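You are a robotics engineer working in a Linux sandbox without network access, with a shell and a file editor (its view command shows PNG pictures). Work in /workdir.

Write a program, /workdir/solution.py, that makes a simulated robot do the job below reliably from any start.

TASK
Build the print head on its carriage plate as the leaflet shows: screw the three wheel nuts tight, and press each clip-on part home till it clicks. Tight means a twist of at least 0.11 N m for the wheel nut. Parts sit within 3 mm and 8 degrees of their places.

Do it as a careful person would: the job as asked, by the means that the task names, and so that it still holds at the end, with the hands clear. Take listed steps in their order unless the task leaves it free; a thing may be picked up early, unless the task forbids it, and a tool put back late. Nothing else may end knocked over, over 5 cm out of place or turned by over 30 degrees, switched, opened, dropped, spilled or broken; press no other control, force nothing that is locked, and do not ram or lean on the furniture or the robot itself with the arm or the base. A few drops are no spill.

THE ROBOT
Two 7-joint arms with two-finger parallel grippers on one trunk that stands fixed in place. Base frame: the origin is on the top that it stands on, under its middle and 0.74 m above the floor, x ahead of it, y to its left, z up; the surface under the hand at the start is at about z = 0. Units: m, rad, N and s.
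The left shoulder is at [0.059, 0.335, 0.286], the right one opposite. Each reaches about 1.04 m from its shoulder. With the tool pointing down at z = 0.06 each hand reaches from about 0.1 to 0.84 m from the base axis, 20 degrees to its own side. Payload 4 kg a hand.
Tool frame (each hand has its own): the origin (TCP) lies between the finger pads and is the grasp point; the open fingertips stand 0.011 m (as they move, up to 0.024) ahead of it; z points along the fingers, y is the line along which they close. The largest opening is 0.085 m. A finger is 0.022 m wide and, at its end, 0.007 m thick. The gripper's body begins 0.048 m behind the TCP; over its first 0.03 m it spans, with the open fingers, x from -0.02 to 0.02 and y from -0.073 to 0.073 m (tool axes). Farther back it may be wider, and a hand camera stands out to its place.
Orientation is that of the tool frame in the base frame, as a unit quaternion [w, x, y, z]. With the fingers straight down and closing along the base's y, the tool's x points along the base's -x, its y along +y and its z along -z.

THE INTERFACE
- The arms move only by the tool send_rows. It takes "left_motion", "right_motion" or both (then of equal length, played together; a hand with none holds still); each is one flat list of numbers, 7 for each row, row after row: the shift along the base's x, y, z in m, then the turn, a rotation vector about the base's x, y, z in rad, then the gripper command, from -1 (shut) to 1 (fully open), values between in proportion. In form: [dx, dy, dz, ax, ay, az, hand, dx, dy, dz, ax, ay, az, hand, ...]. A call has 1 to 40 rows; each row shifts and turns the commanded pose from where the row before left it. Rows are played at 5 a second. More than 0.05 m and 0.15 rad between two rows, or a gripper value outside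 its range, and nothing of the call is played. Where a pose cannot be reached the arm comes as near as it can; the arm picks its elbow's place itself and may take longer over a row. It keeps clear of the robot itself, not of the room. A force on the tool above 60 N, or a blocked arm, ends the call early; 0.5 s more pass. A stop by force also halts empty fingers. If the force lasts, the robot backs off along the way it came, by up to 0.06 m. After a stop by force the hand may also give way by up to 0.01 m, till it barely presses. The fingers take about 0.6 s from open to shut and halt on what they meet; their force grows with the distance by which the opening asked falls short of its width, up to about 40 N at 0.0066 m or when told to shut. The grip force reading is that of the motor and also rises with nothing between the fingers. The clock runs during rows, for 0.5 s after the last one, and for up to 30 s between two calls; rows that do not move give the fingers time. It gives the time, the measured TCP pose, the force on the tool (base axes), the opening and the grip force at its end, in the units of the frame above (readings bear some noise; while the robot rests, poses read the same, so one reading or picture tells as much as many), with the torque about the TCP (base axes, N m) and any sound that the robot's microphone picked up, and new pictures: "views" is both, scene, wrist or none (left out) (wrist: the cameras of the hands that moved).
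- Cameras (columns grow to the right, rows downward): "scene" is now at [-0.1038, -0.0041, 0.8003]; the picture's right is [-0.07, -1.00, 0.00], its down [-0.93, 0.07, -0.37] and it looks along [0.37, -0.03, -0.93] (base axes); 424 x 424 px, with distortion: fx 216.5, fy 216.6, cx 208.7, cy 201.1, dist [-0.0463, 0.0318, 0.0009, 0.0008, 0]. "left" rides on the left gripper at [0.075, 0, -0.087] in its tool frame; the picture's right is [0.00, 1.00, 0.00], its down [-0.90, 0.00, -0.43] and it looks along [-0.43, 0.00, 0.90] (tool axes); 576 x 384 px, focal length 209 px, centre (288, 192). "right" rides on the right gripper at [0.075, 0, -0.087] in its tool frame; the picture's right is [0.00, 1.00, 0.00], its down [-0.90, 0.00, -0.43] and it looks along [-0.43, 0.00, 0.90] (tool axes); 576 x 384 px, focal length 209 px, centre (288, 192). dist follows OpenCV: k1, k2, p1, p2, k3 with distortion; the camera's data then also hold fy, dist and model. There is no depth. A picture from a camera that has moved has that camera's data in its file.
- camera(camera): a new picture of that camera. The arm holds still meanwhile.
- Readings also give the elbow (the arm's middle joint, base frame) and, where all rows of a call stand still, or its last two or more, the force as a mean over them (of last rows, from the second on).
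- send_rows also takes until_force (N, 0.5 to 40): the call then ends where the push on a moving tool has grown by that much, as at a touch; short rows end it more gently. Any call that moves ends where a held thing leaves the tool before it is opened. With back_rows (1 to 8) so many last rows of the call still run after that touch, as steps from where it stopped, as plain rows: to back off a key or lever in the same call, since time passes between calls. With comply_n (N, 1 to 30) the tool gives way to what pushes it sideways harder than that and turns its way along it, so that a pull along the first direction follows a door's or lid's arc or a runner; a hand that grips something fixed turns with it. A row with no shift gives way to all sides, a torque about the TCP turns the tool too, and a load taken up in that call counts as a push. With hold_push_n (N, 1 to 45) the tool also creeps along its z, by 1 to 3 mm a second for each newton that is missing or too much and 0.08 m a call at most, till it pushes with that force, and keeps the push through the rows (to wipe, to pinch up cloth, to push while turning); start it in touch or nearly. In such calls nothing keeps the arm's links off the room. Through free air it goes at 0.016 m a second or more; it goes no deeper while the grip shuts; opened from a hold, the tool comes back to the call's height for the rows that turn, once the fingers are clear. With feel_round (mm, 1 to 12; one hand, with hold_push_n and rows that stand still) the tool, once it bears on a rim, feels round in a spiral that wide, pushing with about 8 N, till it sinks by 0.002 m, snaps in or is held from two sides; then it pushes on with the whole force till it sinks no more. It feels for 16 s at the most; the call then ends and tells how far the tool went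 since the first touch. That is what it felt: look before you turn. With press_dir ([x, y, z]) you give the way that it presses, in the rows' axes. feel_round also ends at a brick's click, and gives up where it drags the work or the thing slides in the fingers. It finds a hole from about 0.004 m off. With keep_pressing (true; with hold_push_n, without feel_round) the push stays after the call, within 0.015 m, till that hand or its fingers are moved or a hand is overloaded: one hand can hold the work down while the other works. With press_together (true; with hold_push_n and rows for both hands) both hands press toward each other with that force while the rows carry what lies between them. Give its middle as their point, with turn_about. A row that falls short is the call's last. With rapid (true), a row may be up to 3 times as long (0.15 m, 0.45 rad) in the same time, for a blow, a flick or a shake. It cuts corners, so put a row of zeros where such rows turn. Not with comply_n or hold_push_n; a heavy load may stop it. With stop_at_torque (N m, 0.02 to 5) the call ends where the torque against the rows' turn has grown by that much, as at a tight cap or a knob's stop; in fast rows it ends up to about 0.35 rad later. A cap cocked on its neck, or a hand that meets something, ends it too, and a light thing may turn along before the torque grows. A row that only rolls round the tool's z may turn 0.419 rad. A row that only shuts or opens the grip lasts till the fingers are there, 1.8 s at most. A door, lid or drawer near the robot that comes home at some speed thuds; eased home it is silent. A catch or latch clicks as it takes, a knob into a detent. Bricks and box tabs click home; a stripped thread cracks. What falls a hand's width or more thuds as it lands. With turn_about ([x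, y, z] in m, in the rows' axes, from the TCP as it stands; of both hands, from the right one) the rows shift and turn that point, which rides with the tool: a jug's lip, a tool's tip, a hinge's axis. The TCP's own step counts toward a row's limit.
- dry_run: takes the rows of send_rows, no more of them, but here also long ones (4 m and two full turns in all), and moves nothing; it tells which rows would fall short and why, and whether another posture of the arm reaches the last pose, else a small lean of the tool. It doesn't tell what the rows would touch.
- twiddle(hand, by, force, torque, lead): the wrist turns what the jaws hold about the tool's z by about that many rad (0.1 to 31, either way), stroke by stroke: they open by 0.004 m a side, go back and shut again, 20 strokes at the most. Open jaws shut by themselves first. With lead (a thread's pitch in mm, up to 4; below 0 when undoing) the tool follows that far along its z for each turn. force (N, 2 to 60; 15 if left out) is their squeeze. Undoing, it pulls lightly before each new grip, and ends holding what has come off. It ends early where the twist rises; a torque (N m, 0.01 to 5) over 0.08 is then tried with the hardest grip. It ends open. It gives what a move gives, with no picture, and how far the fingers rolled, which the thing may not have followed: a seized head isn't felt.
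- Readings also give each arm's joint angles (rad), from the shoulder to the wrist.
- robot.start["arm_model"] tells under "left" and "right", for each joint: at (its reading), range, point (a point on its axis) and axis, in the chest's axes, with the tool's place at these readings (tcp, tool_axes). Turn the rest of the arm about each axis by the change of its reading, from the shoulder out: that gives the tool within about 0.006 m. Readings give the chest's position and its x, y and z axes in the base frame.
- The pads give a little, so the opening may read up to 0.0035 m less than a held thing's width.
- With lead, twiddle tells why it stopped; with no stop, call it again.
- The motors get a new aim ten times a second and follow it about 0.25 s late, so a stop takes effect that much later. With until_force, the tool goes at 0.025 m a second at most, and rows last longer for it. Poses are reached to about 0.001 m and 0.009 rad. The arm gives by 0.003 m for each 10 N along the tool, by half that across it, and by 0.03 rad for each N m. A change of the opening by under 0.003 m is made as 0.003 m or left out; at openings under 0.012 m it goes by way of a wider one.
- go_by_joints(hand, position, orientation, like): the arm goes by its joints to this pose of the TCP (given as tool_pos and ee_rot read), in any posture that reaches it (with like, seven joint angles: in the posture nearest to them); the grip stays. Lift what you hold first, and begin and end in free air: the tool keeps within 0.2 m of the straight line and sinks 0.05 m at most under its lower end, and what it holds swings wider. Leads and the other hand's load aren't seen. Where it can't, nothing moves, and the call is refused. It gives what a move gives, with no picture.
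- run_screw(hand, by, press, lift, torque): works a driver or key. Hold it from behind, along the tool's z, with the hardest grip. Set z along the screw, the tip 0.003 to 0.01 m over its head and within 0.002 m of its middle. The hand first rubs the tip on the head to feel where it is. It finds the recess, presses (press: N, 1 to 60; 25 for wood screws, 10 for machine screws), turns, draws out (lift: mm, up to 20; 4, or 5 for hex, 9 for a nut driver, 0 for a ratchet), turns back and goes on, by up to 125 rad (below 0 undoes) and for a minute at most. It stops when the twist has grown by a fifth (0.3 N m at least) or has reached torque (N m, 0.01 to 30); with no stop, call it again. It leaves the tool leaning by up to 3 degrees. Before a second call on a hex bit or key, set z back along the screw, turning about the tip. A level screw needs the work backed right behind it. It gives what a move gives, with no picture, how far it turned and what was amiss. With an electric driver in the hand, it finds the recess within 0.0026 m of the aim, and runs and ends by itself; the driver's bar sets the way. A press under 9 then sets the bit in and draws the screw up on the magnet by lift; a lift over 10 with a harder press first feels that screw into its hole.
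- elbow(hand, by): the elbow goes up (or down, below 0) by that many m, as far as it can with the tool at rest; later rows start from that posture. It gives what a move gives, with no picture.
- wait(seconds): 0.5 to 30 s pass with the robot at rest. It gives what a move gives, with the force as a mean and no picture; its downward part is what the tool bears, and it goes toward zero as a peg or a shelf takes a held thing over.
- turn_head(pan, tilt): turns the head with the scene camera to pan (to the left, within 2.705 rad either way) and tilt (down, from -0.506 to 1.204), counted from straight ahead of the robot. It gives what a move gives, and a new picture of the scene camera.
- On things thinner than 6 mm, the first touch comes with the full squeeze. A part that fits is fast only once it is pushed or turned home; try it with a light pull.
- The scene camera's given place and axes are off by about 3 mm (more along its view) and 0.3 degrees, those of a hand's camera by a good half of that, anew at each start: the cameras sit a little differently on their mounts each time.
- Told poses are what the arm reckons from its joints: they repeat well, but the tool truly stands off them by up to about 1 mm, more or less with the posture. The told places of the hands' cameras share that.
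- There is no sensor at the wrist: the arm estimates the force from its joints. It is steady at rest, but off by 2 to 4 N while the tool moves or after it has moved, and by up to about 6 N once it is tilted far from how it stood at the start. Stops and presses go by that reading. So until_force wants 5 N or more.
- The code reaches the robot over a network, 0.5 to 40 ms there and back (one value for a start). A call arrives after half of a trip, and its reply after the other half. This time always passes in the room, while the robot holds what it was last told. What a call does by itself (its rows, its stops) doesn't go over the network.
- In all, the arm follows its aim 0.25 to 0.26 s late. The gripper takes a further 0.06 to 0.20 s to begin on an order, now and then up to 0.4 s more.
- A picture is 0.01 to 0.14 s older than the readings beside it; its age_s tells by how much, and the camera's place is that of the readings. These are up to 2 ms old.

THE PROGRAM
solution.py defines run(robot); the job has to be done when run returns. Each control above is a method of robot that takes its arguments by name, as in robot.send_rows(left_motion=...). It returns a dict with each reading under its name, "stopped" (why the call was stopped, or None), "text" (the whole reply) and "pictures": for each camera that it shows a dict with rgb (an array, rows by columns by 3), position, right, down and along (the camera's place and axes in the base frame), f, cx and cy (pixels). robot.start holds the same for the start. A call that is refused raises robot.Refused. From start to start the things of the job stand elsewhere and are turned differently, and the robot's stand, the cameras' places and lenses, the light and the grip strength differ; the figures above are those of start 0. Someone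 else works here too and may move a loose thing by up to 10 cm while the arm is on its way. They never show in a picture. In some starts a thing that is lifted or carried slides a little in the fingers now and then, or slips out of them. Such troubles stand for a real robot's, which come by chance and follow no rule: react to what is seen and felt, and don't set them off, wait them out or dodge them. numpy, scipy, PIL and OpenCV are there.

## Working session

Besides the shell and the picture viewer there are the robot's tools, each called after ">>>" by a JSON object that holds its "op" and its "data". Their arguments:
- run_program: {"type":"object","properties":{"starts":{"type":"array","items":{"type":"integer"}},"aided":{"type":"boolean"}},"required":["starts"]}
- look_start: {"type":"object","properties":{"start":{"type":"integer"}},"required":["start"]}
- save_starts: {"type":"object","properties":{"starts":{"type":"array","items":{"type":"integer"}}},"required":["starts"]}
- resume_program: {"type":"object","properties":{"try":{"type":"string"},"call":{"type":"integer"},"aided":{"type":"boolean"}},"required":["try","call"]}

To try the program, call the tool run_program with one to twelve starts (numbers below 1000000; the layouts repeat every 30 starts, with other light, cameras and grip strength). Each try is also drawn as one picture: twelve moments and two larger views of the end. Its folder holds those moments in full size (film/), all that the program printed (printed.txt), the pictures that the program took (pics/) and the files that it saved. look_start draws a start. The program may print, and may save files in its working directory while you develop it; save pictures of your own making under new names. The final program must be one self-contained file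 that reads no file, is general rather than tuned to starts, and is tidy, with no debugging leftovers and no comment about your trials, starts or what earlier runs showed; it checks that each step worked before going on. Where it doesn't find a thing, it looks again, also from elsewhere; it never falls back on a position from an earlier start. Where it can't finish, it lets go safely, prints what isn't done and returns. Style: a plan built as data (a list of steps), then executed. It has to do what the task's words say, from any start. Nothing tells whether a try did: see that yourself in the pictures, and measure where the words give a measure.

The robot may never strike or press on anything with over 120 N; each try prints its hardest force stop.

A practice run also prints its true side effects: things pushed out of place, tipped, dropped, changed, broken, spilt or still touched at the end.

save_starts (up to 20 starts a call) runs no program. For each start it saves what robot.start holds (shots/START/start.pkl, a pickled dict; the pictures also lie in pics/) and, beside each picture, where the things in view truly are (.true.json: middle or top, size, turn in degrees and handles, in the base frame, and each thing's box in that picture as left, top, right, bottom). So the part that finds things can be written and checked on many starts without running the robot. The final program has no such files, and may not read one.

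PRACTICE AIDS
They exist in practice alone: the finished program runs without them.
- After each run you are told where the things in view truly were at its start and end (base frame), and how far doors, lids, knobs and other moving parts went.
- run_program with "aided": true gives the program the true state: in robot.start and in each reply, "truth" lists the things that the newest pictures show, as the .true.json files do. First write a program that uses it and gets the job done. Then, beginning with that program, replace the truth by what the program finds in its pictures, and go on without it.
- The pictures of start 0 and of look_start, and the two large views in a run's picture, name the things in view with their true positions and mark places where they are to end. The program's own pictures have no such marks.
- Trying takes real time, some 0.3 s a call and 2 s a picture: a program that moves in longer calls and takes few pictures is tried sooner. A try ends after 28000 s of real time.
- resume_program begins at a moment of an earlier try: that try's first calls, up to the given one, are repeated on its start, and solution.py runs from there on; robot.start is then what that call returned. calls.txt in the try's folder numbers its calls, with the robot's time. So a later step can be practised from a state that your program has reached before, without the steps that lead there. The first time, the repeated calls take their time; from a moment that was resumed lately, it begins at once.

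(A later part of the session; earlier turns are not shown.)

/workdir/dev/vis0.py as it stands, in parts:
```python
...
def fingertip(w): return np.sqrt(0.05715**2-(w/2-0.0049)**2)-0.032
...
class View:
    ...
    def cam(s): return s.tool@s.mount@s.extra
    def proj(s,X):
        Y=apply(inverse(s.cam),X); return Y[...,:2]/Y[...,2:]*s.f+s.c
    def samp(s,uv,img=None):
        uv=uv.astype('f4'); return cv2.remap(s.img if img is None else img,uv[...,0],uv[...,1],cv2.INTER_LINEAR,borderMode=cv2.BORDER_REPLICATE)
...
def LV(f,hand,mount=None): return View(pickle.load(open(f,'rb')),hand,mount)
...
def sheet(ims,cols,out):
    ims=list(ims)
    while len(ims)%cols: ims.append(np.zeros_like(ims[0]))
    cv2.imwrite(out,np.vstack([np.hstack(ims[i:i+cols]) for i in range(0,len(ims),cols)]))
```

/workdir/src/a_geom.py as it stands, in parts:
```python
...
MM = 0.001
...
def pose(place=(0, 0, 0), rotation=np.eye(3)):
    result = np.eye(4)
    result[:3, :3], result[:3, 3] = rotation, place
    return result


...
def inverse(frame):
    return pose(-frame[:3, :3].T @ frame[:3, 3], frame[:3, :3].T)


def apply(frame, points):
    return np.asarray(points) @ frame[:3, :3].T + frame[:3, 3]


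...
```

View /workdir/row2b.png

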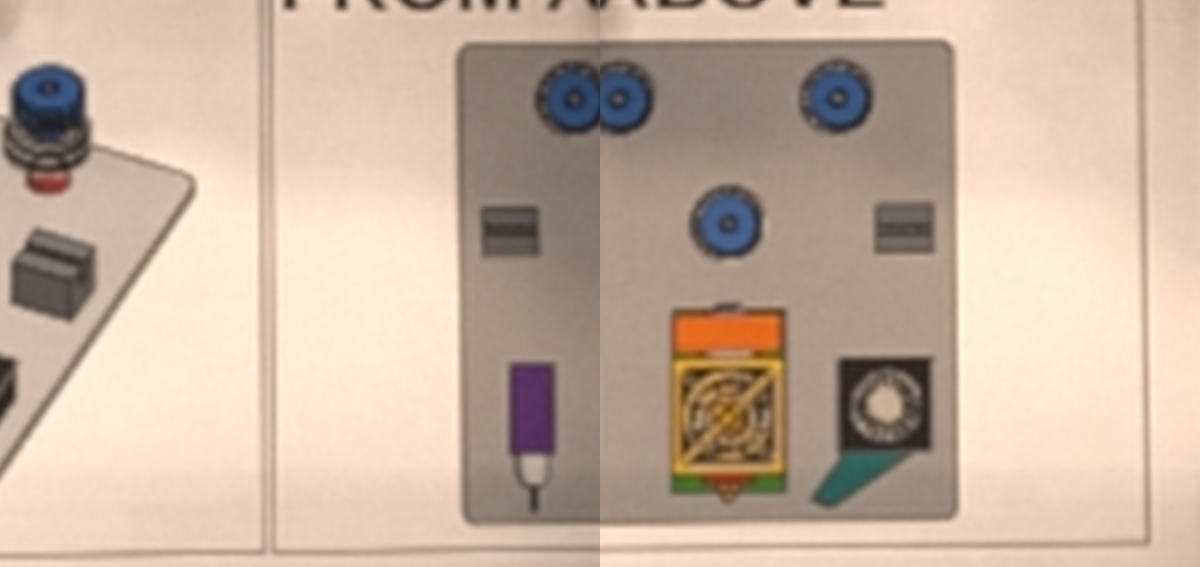

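```bash
cd /workdir && cat tab.py && cat dev/fitparts.py dev/dimfit.py dev/fitplate.py && ls shots/22 shots/22/pics && ls runs/007_start22 | head -100 | tr '\n' ' '
```

```text
import json,glob,collections,pickle
by=collections.defaultdict(list)
for s in range(30):
    seen={}
    for c in ['scene','left','right']:
        try: t=json.load(open(f'shots/{s}/pics/000_{c}.true.json'))
        except: continue
        for th in t['things']:
            seen[(th['name'],tuple(th['centre']))]=th
    for k,th in seen.items(): by[k[0]].append((s,th))
for n,l in by.items():
    print('==',n,len(l))
    for s,th in l: print(s,th['centre'],th['size'],th['yaw'],th['tilt'],th['foot_top_z'],{k:v for k,v in th.items() if k not in('name','centre','size','yaw','tilt','foot_top_z','box')} or '')
exec(open('/workdir/dev/vis0.py').read())
import sys,os
from scipy.optimize import least_squares
exec(open('dev/dimfit.py').read()); exec(open('dev/partdefs.py').read())
mounts=pickle.load(open('dev/mounts22.pkl','rb'))
def qpose(r,h):
    q=r[h+'_ee_rot']; return pose(r[h+'_tool_pos'],Rotation.from_quat([q[1],q[2],q[3],q[0]]).as_matrix())
TR=dict(hotend=('end','right',0.278,-0.202,108,(0,0)),saddle=('saddle','right',0.269,-0.13,-90,(0,-1.5)),shroud=('shroud','right',0.35,-0.137,43,(0,0)),fan=('fan','right',0.358,-0.205,117,(0,0)),guard=('guard','right',0.31,-0.286,176,(0,0)),
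 blower=('blower','right',0.376,-0.272,-164,(-4.5,-8.5)),belt=('grip','right',0.421,0.025,13,(0,0)),clamp=('clamp','left',0.233,-0.321,-112,(0,0)),probe=('probe','left',0.374,0.296,-54,(0,-9)),spacer=('spacer','right',0.243,0.21,149,(0,0)),wheel=('wheel','left',0.318,0.135,-90,(0,0)),nut=('nut','left',0.424,0.327,114,(0,0)))
ims=[]
for n in sys.argv[2:]:
    key,h,x,y,yaw,off=TR[n]; mk=globals()[n]; D=dict(INIT[n])
    T=shift(x,y,0.009)@spin(z=np.radians(yaw))@shift(-off[0]*MM,-off[1]*MM,0)
    print('==',n)
    if sys.argv[1]=='table':
        hh='left' if n in('probe','spacer','wheel') else 'right'
        if n=='wheel': T[1,3]=0.19
        V=[LV(f'runs/006_start22/{"guard" if n=="fan" else n}{k}.pkl',hh) for k in range(4)]; H=[int(hh=='left')]*4
        if n=='fan': V=[LV(f'runs/006_start22/{a}{k}.pkl',hh) for a in('shroud','blower') for k in range(4)]; H=[0]*8
        D,T,_=dimfit(V,H,mk,D,T,mounts,ranges=[5,4,3,3,2,2,2,1.5],per_view=True,zsig=1e-4,quiet=True)
        sh=Shape(*mk(D)); ims+=[overlay(v,sh,T,None,300) for v in V[:3]]
    else:
        o='left' if h=='right' else 'right'
        G=qpose(pickle.load(open(f'runs/007_start22/{key}_own0.pkl','rb'))['read'],h); T=inverse(G)@T; T[1,3]=0
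        V=[];H=[]
        for k in range(6):
            f=f'runs/007_start22/{key}_v{k}.pkl'
            if not os.path.exists(f): continue
            if k==0 and n in('wheel','nut','spacer'): continue
            v=LV(f,o); G=qpose(v.d['read'],h); v.tool=inverse(G)@v.tool
            g=gripper(v.d['read'][h+'_grip_width']); M=inverse(v.tool); v.grip=Solid([Piece(apply(M,p.corners),'g') for p in g.pieces]); V.append(v); H.append(int(o=='left'))
        D,T,_=dimfit(V,H,mk,D,T,mounts,ranges=[8,8,6,5,4,3,3,2,2,2,2,1.5],per_view=True,zsig=1e-3,vs=0.002,quiet=True)
        sh=Shape(*mk(D)); ims+=[overlay(V[k],sh,T,None,300) for k in (0,2,4)]
sheet(ims,6,'v.png')
if sys.argv[-1]=='saddle':
    out=[]
    for v in V[4:6]:
        X,Y=np.meshgrid(np.arange(-20,20,0.1),np.arange(35,-35,-0.1)); im=v.samp(v.proj(apply(T,np.stack([X,Y,0*X],-1)*MM)),v.rgb)[:,:,::-1].copy()
        for k in range(-30,31,5): cv2.line(im,(0,350-k*10),(12,350-k*10),(255,255,255)); cv2.putText(im,str(k),(14,354-k*10),0,0.4,(255,255,255))
        for k in (-15.5,15.5): cv2.line(im,(100,int(350-k*10)),(120,int(350-k*10)),(0,0,255))
        out.append(im)
    # leaflet, top view
    c=pickle.load(open('runs/005_start0/leaf2_1.pkl','rb')); c2=pickle.load(open('runs/005_start0/leaf2_0.pkl','rb'))
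    import crop
    for cc in (c,c2):
        Y,Vv=np.meshgrid(np.arange(-0.09,-0.19,-0.0001),np.arange(0.08,0.0,-0.0001))
        uv=crop.proj(cc,np.array([0.531,0,0])+Vv[...,None]*np.array([0.47,0,0.883])+Y[...,None]*np.array([0,1,0])).astype('f4')
        im=cv2.remap(cc['rgb'],uv[...,0],uv[...,1],cv2.INTER_LANCZOS4)
    cv2.imwrite('v2.png',np.hstack([np.pad(o,((0,100),(0,0),(0,0))) for o in out]+[im[:,:,::-1]]))
def bary(sh,mkres):
    # sample -> (corner a, corner b, t) so that samples follow changed dimensions
    C=allc(mkres); out=[]
    offs=np.cumsum([0]+[len(p.corners) for p in mkres[0]]); nm=offs[-1]
    for X,t,o in zip(sh.points,sh.along,sh.owner):
        ids=np.arange(offs[o],offs[o+1]) if o>=0 else np.arange(nm,len(C))
        d=C[ids]-X; s=d@t; on=norm(d-s[:,None]*t)<1e-7
        a=ids[np.where(on&(s<0),s,-9).argmax()]; b=ids[np.where(on&(s>0),s,9).argmin()]
        out.append((a,b,(X-C[a])@t/((C[b]-C[a])@t)))
    o=np.array(out); return o[:,0].astype(int),o[:,1].astype(int),o[:,2:]
def allc(m): return np.vstack([p.corners for p in m[0]]+[k.line for k in m[1]])
def dimfit(V,H,mk,D,T,mounts,free_mount=False,ranges=(4,3,2,1.5),per_view=False,zsig=1e-5,fixed=(),vs=0.0004,quiet=False,dsig=1.5):
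    keys=[k for k in D if k not in fixed]; D=dict(D); D0=dict(D); T0=T.copy(); nk=len(keys)
    for it,rng in enumerate(ranges):
        for v,h in zip(V,H): v.mount=mounts[h]
        m=mk(D); sh=Shape(*m); a,b,t=bary(sh,m); M=[measure(v,sh,T,rng) for v in V]
        ex=[v.extra for v in V]
        def un(x):
            d=dict(D); d.update({k:D[k]+x[i] for i,k in enumerate(keys)})
            T1=twisted(T,x[nk:nk+6]*1e-3); mo=[twisted(mounts[h],x[nk+6+6*h:nk+12+6*h]*1e-3) for h in(0,1)]
            return d,T1,mo
        def res(x):
            d,T1,mo=un(x); C=allc(mk(d)); P=C[a]*(1-t)+C[b]*t; out=[]; pri=[]
            for j,(v,h,(idx,uv,n,w)) in enumerate(zip(V,H,M)):
                v.mount=mo[h]
                if per_view:
                    v.extra=twisted(ex[j],np.r_[x[nk+18+3*j:nk+21+3*j]*1e-3,0,0,0]); pri.append(v.extra[:3,3]/vs*0.3)
                out.append(((v.proj(apply(T1,P[idx]))-uv)*n).sum(1)*np.sqrt(w))
            r=np.concatenate(out); s=max(0.3,rng/5); res.r=out
            r=np.sign(r)*s*np.sqrt(np.log1p((r/s)**2))
            tw=twist_between(T0,T1)
            pri+=[np.array([d[k]-D0[k] for k in keys])/(dsig if it>=len(ranges)//4 else 0.05),[tw[2]/zsig,tw[3]/1e-5,tw[4]/1e-5]]
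            for h in(0,1): pri.append(twist_between(MOUNT,mo[h])/np.r_[[0.003]*3,[0.005]*3] if free_mount else x[nk+6+6*h:nk+12+6*h]*1e3)
            return np.r_[r,np.concatenate(pri)]
        x=least_squares(res,np.zeros(nk+18+(3*len(V) if per_view else 0)),max_nfev=6,x_scale='jac').x; res(x)
        D,T,mounts=un(x)
    r=np.concatenate(res.r); print('med|r|',np.median(abs(r[r!=0])).round(3),len(r),'T',T[:3,3].round(4),np.degrees(np.arctan2(T[1,0],T[0,0])).round(2))
    print({k:round(float(v),2) for k,v in D.items()})
    if free_mount:
        for h in(0,1): print('mount',(twist_between(MOUNT,mounts[h])*1e3).round(2))
    if per_view and not quiet: print(np.array([(v.cam[:3,:3]@v.extra[:3,3])*1e3 for v in V]).round(2).T)
    return D,T,mounts
exec(open('/workdir/dev/vis0.py').read())
from scipy.optimize import least_squares
R='runs/006_start22/'
V=[LV(R+f'plateR{k}.pkl','right') for k in range(14)]+[LV(R+f'plateL{k}.pkl','left') for k in range(5)]
H=[0]*14+[1]*5
D=dict(w=71.5,l=75.5,bh=2.5,sx=35,sy=58,cy=18,sh=32,sr=2.5,bx=56,by=16,bw=5,bl=4,px=-50,py=-40,pw=4,pl=9,qx=50,qy=-40,qw=7,ql=9,my=-34,mw=5,ml=14)
def mk(D):
    g=type('o',(),D)
    b=lambda x,y,w,l: box(x-w,x+w,y-l,y+l,0,g.bh,'dark')
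    st=lambda x,y: lathe([(g.sr,0),(g.sr,g.sh)],'m',(x,y))
    marks=[Mark(MM*np.array(l),UP) for l in ([(-g.w,-55,0),(-g.w,-15,0)],[(-g.w,15,0),(-g.w,55,0)],[(g.w,-55,0),(g.w,-15,0)],[(g.w,15,0),(g.w,55,0)],[(-52,g.l,0),(-15,g.l,0)],[(15,g.l,0),(52,g.l,0)],[(-52,-g.l,0),(-15,-g.l,0)],[(15,-g.l,0),(52,-g.l,0)])]
    return [b(-g.bx,g.by,g.bw,g.bl),b(g.bx,g.by,g.bw,g.bl),b(g.px,g.py,g.pw,g.pl),b(g.qx,g.qy,g.qw,g.ql),b(0,g.my,g.mw,g.ml),st(-g.sx,g.sy),st(g.sx,g.sy),st(0,g.cy)],marks
exec(open('dev/dimfit.py').read())
T=shift(0.318,0.005,0.013)@spin(z=-np.pi/2)
mounts=[MOUNT.copy(),MOUNT.copy()]
D,T,mounts=dimfit(V,H,mk,D,T,mounts,free_mount=True,ranges=[6,4,3,2,2,2,2,2,2,2],per_view=False,zsig=1e-5)
pickle.dump(mounts,open('dev/mounts22.pkl','wb'))
D,T,mounts=dimfit(V,H,mk,D,T,mounts,free_mount=True,ranges=[1.5,1.5],per_view=True,zsig=1e-5)
sh=Shape(*mk(D)); sheet([overlay(V[k],sh,T,0.075,800) for k in (1,10)],2,'v.png')
shots/22:
pics
start.pkl

shots/22/pics:
000_left.json
000_left.png
000_left.true.json
000_right.json
000_right.png
000_right.true.json
000_scene.json
000_scene.png
000_scene.true.json
blower_own0.pkl blower_own1.pkl blower_pre.pkl blower_v0.pkl blower_v1.pkl blower_v2.pkl blower_v3.pkl blower_v4.pkl blower_v5.pkl calls.txt clamp_own0.pkl clamp_own1.pkl clamp_pre.pkl clamp_v0.pkl clamp_v1.pkl clamp_v2.pkl clamp_v3.pkl clamp_v4.pkl clamp_v5.pkl end_own0.pkl end_own1.pkl end_pre.pkl end_v0.pkl end_v1.pkl end_v2.pkl end_v3.pkl end_v4.pkl end_v5.pkl fan_own0.pkl fan_own1.pkl fan_pre.pkl fan_v0.pkl fan_v1.pkl fan_v2.pkl fan_v3.pkl fan_v4.pkl fan_v5.pkl film film.png fing0.pkl fing12.pkl fing22.pkl fing36.pkl fing60.pkl fing85.pkl grip_own0.pkl grip_own1.pkl grip_pre.pkl grip_v0.pkl grip_v1.pkl grip_v2.pkl grip_v3.pkl grip_v4.pkl grip_v5.pkl guard_own0.pkl guard_own1.pkl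 guard_pre.pkl guard_v0.pkl guard_v1.pkl guard_v2.pkl guard_v3.pkl guard_v4.pkl guard_v5.pkl nut_own0.pkl nut_own1.pkl nut_pre.pkl nut_v0.pkl nut_v1.pkl nut_v2.pkl nut_v3.pkl nut_v4.pkl nut_v5.pkl pics printed.txt probe_own0.pkl probe_own1.pkl probe_pre.pkl probe_v0.pkl probe_v1.pkl probe_v2.pkl probe_v3.pkl probe_v4.pkl probe_v5.pkl saddle_own0.pkl saddle_own1.pkl saddle_pre.pkl saddle_v0.pkl saddle_v1.pkl saddle_v2.pkl saddle_v3.pkl saddle_v4.pkl saddle_v5.pkl shroud_own0.pkl shroud_own1.pkl shroud_pre.pkl shroud_v0.pkl shroud_v1.pkl shroud_v2.pkl shroud_v3.pkl shroud_v4.pkl 
```

```bash
cd /workdir && python3 - <<'E'
import pickle,json
s=pickle.load(open('shots/22/start.pkl','rb'))
print([k for k in s])
seen={}
for c in ['scene','left','right']:
    t=json.load(open(f'shots/22/pics/000_{c}.true.json'))
    print([k for k in t])
    for th in t['things']: seen[(th['name'],tuple(th['centre']))]=th
for k,th in seen.items(): print({a:b for a,b in th.items() if a!='box'})
print(s['arm_model']['right'])
print(s['text'][:1500])
E
tail -30 runs/007_start22/calls.txt | cut -c1-250
```

```text
['stopped', 'text', 'time_s', 'left_tool_pos', 'left_ee_rot', 'left_ft_force', 'left_moment', 'left_grip_width', 'left_grip_force', 'left_joint angles', 'left_elbow', 'right_tool_pos', 'right_ee_rot', 'right_ft_force', 'right_moment', 'right_grip_width', 'right_grip_force', 'right_joint angles', 'right_elbow', 'chest position', 'chest axes', 'head pan, tilt', 'pictures', 'arm_model']
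['time_s', 'things']
['time_s', 'things']
['time_s', 'things']
{'name': 'carriage wheel', 'centre': [0.318, 0.135, 0.014], 'size': [0.025, 0.023, 0.01], 'yaw': -90.0, 'tilt': 0, 'foot_top_z': [0.009, 0.019]}
{'name': 'wheel spacer', 'centre': [0.243, 0.21, 0.014], 'size': [0.012, 0.012, 0.01], 'yaw': 149.0, 'tilt': 0, 'foot_top_z': [0.009, 0.019]}
{'name': 'carriage wheel', 'centre': [0.318, 0.19, 0.014], 'size': [0.025, 0.023, 0.01], 'yaw': -90.0, 'tilt': 0, 'foot_top_z': [0.009, 0.019]}
{'name': 'carriage wheel', 'centre': [0.355, 0.24, 0.014], 'size': [0.025, 0.023, 0.01], 'yaw': -92.0, 'tilt': 0, 'foot_top_z': [0.009, 0.019]}
{'name': 'hot end', 'centre': [0.278, -0.202, 0.02], 'size': [0.022, 0.062, 0.022], 'yaw': 108.0, 'tilt': 0, 'foot_top_z': [0.009, 0.031]}
{'name': 'wheel nut', 'centre': [0.424, 0.327, 0.016], 'size': [0.021, 0.021, 0.014], 'yaw': 114.0, 'tilt': 0, 'foot_top_z': [0.009, 0.023]}
{'name': 'wheel nut', 'centre': [0.292, 0.274, 0.016], 'size': [0.021, 0.021, 0.014], 'yaw': 35.0, 'tilt': 0, 'foot_top_z': [0.009, 0.023]}
{'name': 'wheel nut', 'centre': [0.435, 0.255, 0.016], 'size': [0.021, 0.021, 0.014], 'yaw': -153.0, 'tilt': 0, 'foot_top_z': [0.009, 0.023]}
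{'name': 'hot end saddle', 'centre': [0.269, -0.13, 0.025], 'size': [0.036, 0.057, 0.032], 'yaw': -90.0, 'tilt': 0, 'foot_top_z': [0.009, 0.041]}
{'name': 'hot end clamp', 'centre': [0.233, -0.321, 0.015], 'size': [0.034, 0.011, 0.011], 'yaw': -112.0, 'tilt': 0, 'foot_top_z': [0.009, 0.02]}
{'name': 'fan shroud', 'centre': [0.35, -0.137, 0.028], 'size': [0.036, 0.036, 0.038], 'yaw': 43.0, 'tilt': 0, 'foot_top_z': [0.009, 0.047]}
{'name': 'hot end fan', 'centre': [0.358, -0.205, 0.014], 'size': [0.03, 0.03, 0.01], 'yaw': 117.0, 'tilt': 0, 'foot_top_z': [0.009, 0.019]}
{'name': 'fan guard', 'centre': [0.31, -0.286, 0.014], 'size': [0.036, 0.036, 0.009], 'yaw': 176.0, 'tilt': 0, 'foot_top_z': [0.009, 0.018]}
{'name': 'bed probe', 'centre': [0.374, 0.296, 0.017], 'size': [0.014, 0.046, 0.015], 'yaw': -54.0, 'tilt': 0, 'foot_top_z': [0.009, 0.024]}
{'name': 'part blower', 'centre': [0.376, -0.272, 0.016], 'size': [0.039, 0.047, 0.013], 'yaw': -164.0, 'tilt': 0, 'foot_top_z': [0.009, 0.022]}
{'name': 'belt grip', 'centre': [0.421, 0.025, 0.017], 'size': [0.018, 0.015, 0.015], 'yaw': 13.0, 'tilt': 0, 'foot_top_z': [0.009, 0.024]}
{'at': [-0.13456, 0.31451, -0.77999, 1.4467, 0.22026, 1.468, 2.49861], 'range': [[-3.05433, 3.05433], [-2.19911, 2.19911], [-3.05433, 3.05433], [0.03491, 2.53073], [-3.05433, 3.05433], [-2.04204, 2.04204], [-3.05433, 3.05433]], 'point': [[0.06, -0.33, -0.1283], [0.0593, -0.3353, 0.0], [0.1229, -0.3504, 0.2001], [0.1838, -0.3541, 0.4015], [0.3462, -0.2247, 0.382], [0.4304, -0.1614, 0.3713], [0.4306, -0.161, 0.2039]], 'axis': [[0.0, 0.0, 1.0], [0.1342, 0.991, 0.0], [-0.3066, 0.0415, -0.9509], [-0.5673, 0.7943, 0.2176], [-0.7964, -0.5963, 0.1006], [-0.5994, 0.8005, 0.0002], [-0.0015, -0.0013, 1.0]], 'slides': [False, False, False, False, False, False, False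], 'tcp': [0.4308, -0.1608, 0.0618], 'tool_axes': [[-1.0, 0.0003, -0.0015], [0.0003, 1.0, 0.0013], [0.0015, 0.0013, -1.0]]}
time_s: 0.0
left_tool_pos: [0.4861, 0.2433, 0.2656]
left_ee_rot: [0.0, 0.0, 1.0, 0.0]
left_ft_force: [0.0, 0.0, 0.0]
left_moment: [0.0, 0.0, 0.0]
left_grip_width: 0.0851
left_grip_force: 0.1
left_joint angles: [-0.309, 0.438, -0.75, 1.564, 0.309, 1.262, 2.653]
left_elbow: [0.2241, 0.39, 0.669]
right_tool_pos: [0.4309, -0.1607, 0.3477]
right_ee_rot: [0.001, 0.0, 1.0, 0.001]
right_ft_force: [0.0, 0.0, 0.0]
right_moment: [0.0, 0.0, 0.0]
right_grip_width: 0.0851
right_grip_force: 0.1
right_joint angles: [-0.134, 0.314, -0.78, 1.447, 0.22, 1.468, 2.499]
right_elbow: [0.184, -0.3539, 0.6872]
chest position: [-0.0, -0.0, 0.2859]
chest axes: [[1.0, 0.0, 0.0], [0.0, 1.0, 0.0], [0.0, 0.0, 1.0]]
head pan, tilt: [0.01, 1.068]
469 1002.6 s go_by_joints
470 1003.9 s send_rows
471 1003.9 s camera
472 1004.9 s send_rows
473 1007.9 s go_by_joints
474 1009.0 s send_rows
475 1009.0 s camera
476 1010.1 s send_rows
477 1013.0 s go_by_joints
478 1014.2 s send_rows
479 1014.2 s camera
480 1015.3 s send_rows
481 1023.7 s go_by_joints
482 1024.8 s send_rows
483 1024.8 s camera
484 1025.9 s send_rows
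485 1029.6 s go_by_joints
486 1030.7 s send_rows
487 1030.7 s camera
488 1031.8 s send_rows
489 1038.2 s go_by_joints
490 1039.3 s send_rows
491 1039.3 s camera
492 1040.7 s send_rows
493 1050.3 s go_by_joints
494 1055.1 s go_by_joints
495 1057.0 s send_rows
496 1058.0 s send_rows
497 1059.8 s send_rows
498 1062.7 s go_by_joints
```

>>> {"op": "look_start", "data": {"start": 22}}

```text
time_s: 0.0
left_tool_pos: [0.4861, 0.2433, 0.2656]
left_ee_rot: [0.0, 0.0, 1.0, 0.0]
left_ft_force: [0.0, 0.0, 0.0]
left_moment: [0.0, 0.0, 0.0]
left_grip_width: 0.0851
left_grip_force: 0.1
left_joint angles: [-0.309, 0.438, -0.75, 1.564, 0.309, 1.262, 2.653]
left_elbow: [0.2241, 0.39, 0.669]
right_tool_pos: [0.4309, -0.1607, 0.3477]
right_ee_rot: [0.001, 0.0, 1.0, 0.001]
right_ft_force: [0.0, 0.0, 0.0]
right_moment: [0.0, 0.0, 0.0]
right_grip_width: 0.0851
right_grip_force: 0.1
right_joint angles: [-0.134, 0.314, -0.78, 1.447, 0.22, 1.468, 2.499]
right_elbow: [0.184, -0.3539, 0.6872]
chest position: [-0.0, -0.0, 0.2859]
chest axes: [[1.0, 0.0, 0.0], [0.0, 1.0, 0.0], [0.0, 0.0, 1.0]]
head pan, tilt: [0.01, 1.068]
pictures: runs/008_start22/pics/000_scene.png, runs/008_start22/pics/000_right.png, runs/008_start22/pics/000_left.png
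```

View /workdir/runs/008_start22/pics/000_scene.png

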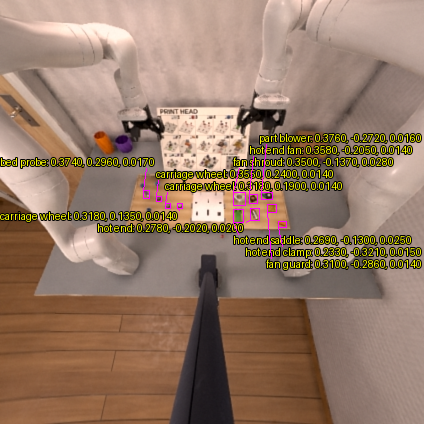

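View /workdir/shots/22/pics/000_right.png

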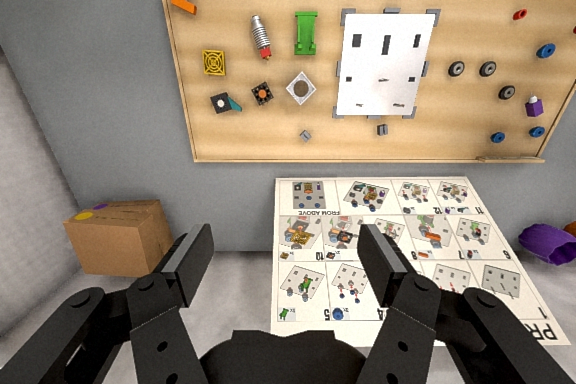

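```bash
cd /workdir && export OPENBLAS_NUM_THREADS=1 && cat > dev/gprof.py <<'E'
exec(open('/workdir/dev/vis0.py').read())
mounts=pickle.load(open('dev/mounts22.pkl','rb'))
def qpose(r,h):
    q=r[h+'_ee_rot']; return pose(r[h+'_tool_pos'],Rotation.from_quat([q[1],q[2],q[3],q[0]]).as_matrix())
ims=[]
for f in ('blower_v0','blower_v1','blower_v2','blower_v3','blower_v4','blower_v5'):
    v=LV(f'runs/007_start22/{f}.pkl','left',mounts[1]); G=qpose(v.d['read'],'right')
    print(f,apply(inverse(G),v.cam[:3,3]).round(3),v.d['read']['right_grip_width'])
    ims.append(v.rgb[:,:,::-1])
sheet(ims,3,'v.png')
E
python3 dev/gprof.py
```

```text
blower_v0 [-0.009 -0.078  0.009] 0.03
blower_v1 [-0.062 -0.048  0.01 ] 0.03
blower_v2 [-0.079  0.008  0.009] 0.03
blower_v3 [-0.008 -0.063  0.069] 0.03
blower_v4 [-0.008 -0.011  0.099] 0.03
blower_v5 [-0.038  0.009  0.09 ] 0.03
```

View /workdir/v.png

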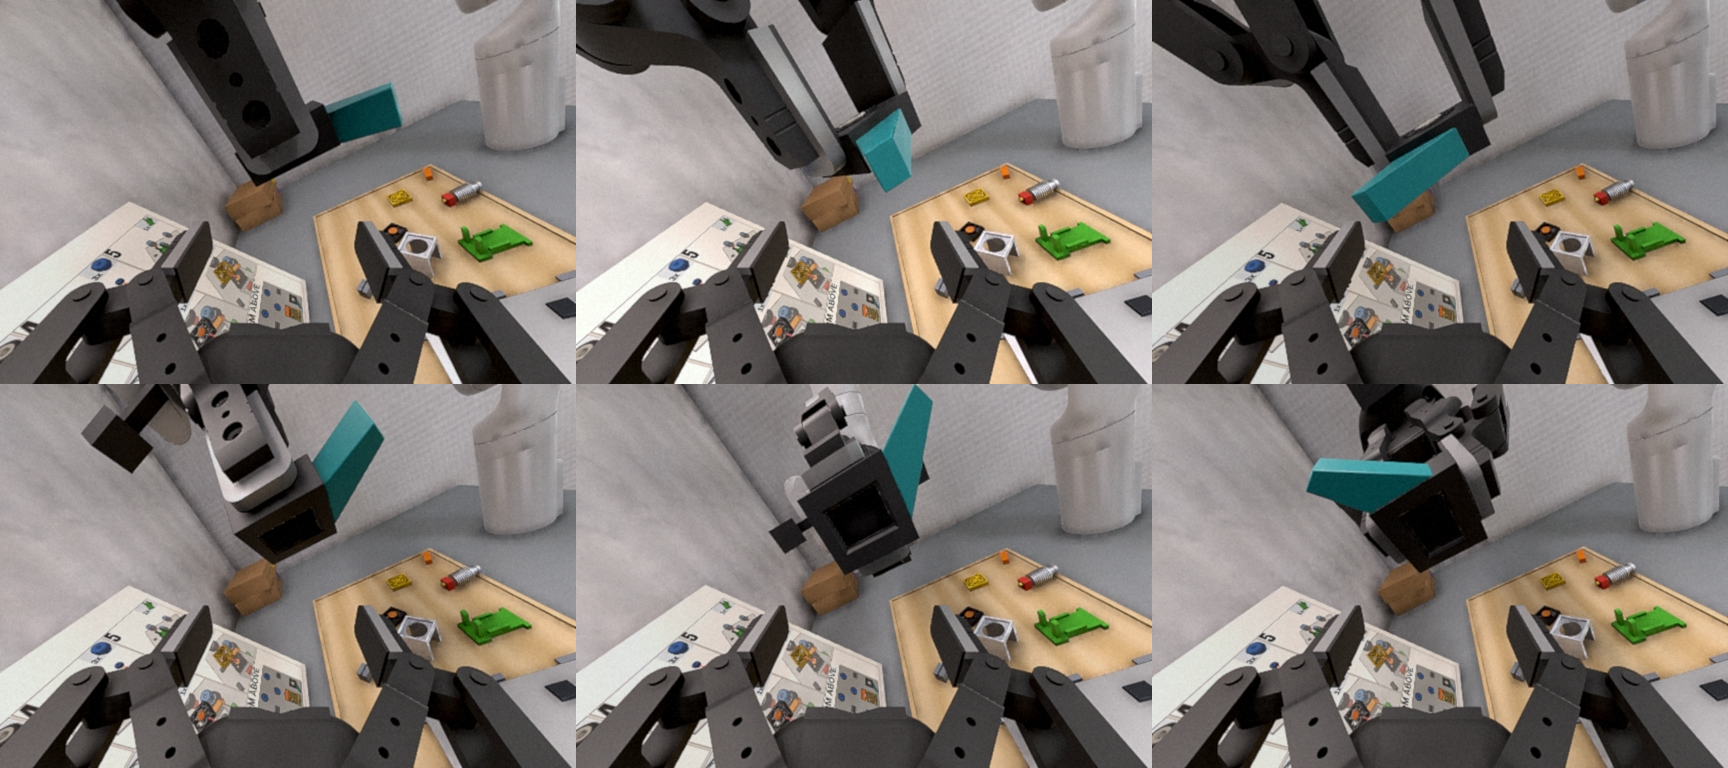

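```bash
cd /workdir && export OPENBLAS_NUM_THREADS=1 && cat > dev/gprof.py <<'E'
exec(open('/workdir/dev/vis0.py').read())
mounts=pickle.load(open('dev/mounts22.pkl','rb'))
def qpose(r,h):
    q=r[h+'_ee_rot']; return pose(r[h+'_tool_pos'],Rotation.from_quat([q[1],q[2],q[3],q[0]]).as_matrix())
ims=[]
for f,h,o in (('blower_v2','right','left'),('grip_v2','right','left')):
    v=LV(f'runs/007_start22/{f}.pkl',o,mounts[int(o=='left')]); G=qpose(v.d['read'],h); w=v.d['read'][h+'_grip_width']
    e=apply(inverse(G),v.cam[:3,3]); x=np.sign(e[0])*7
    Y,Z=np.meshgrid(np.arange(-70,70,0.2),np.arange(-90,35,0.2))
    im=v.samp(v.proj(apply(G,np.stack([0*Y+x,Y,Z],-1)*MM)),v.rgb)[:,:,::-1]; im=np.clip(255*(im/255.)**0.6,0,255).astype('u1').copy()
    t=fingertip(w)/MM
    for k in range(0,100,10):
        r=int((t-k+90)*5); cv2.line(im,(0,r),(700,r),(0,0,255)); cv2.putText(im,str(k),(2,r),0,0.5,(0,0,255))
    for k in range(0,60,10):
        for s in(1,-1):
            c=int((s*(w/2/MM+k)+70)*5); cv2.line(im,(c,0),(c,625),(0,160,0)); cv2.putText(im,str(k),(c,620),0,0.5,(0,100,0))
    ims.append(im)
sheet(ims,2,'v.png')
E
python3 dev/gprof.py
```

```text
(no output)
```

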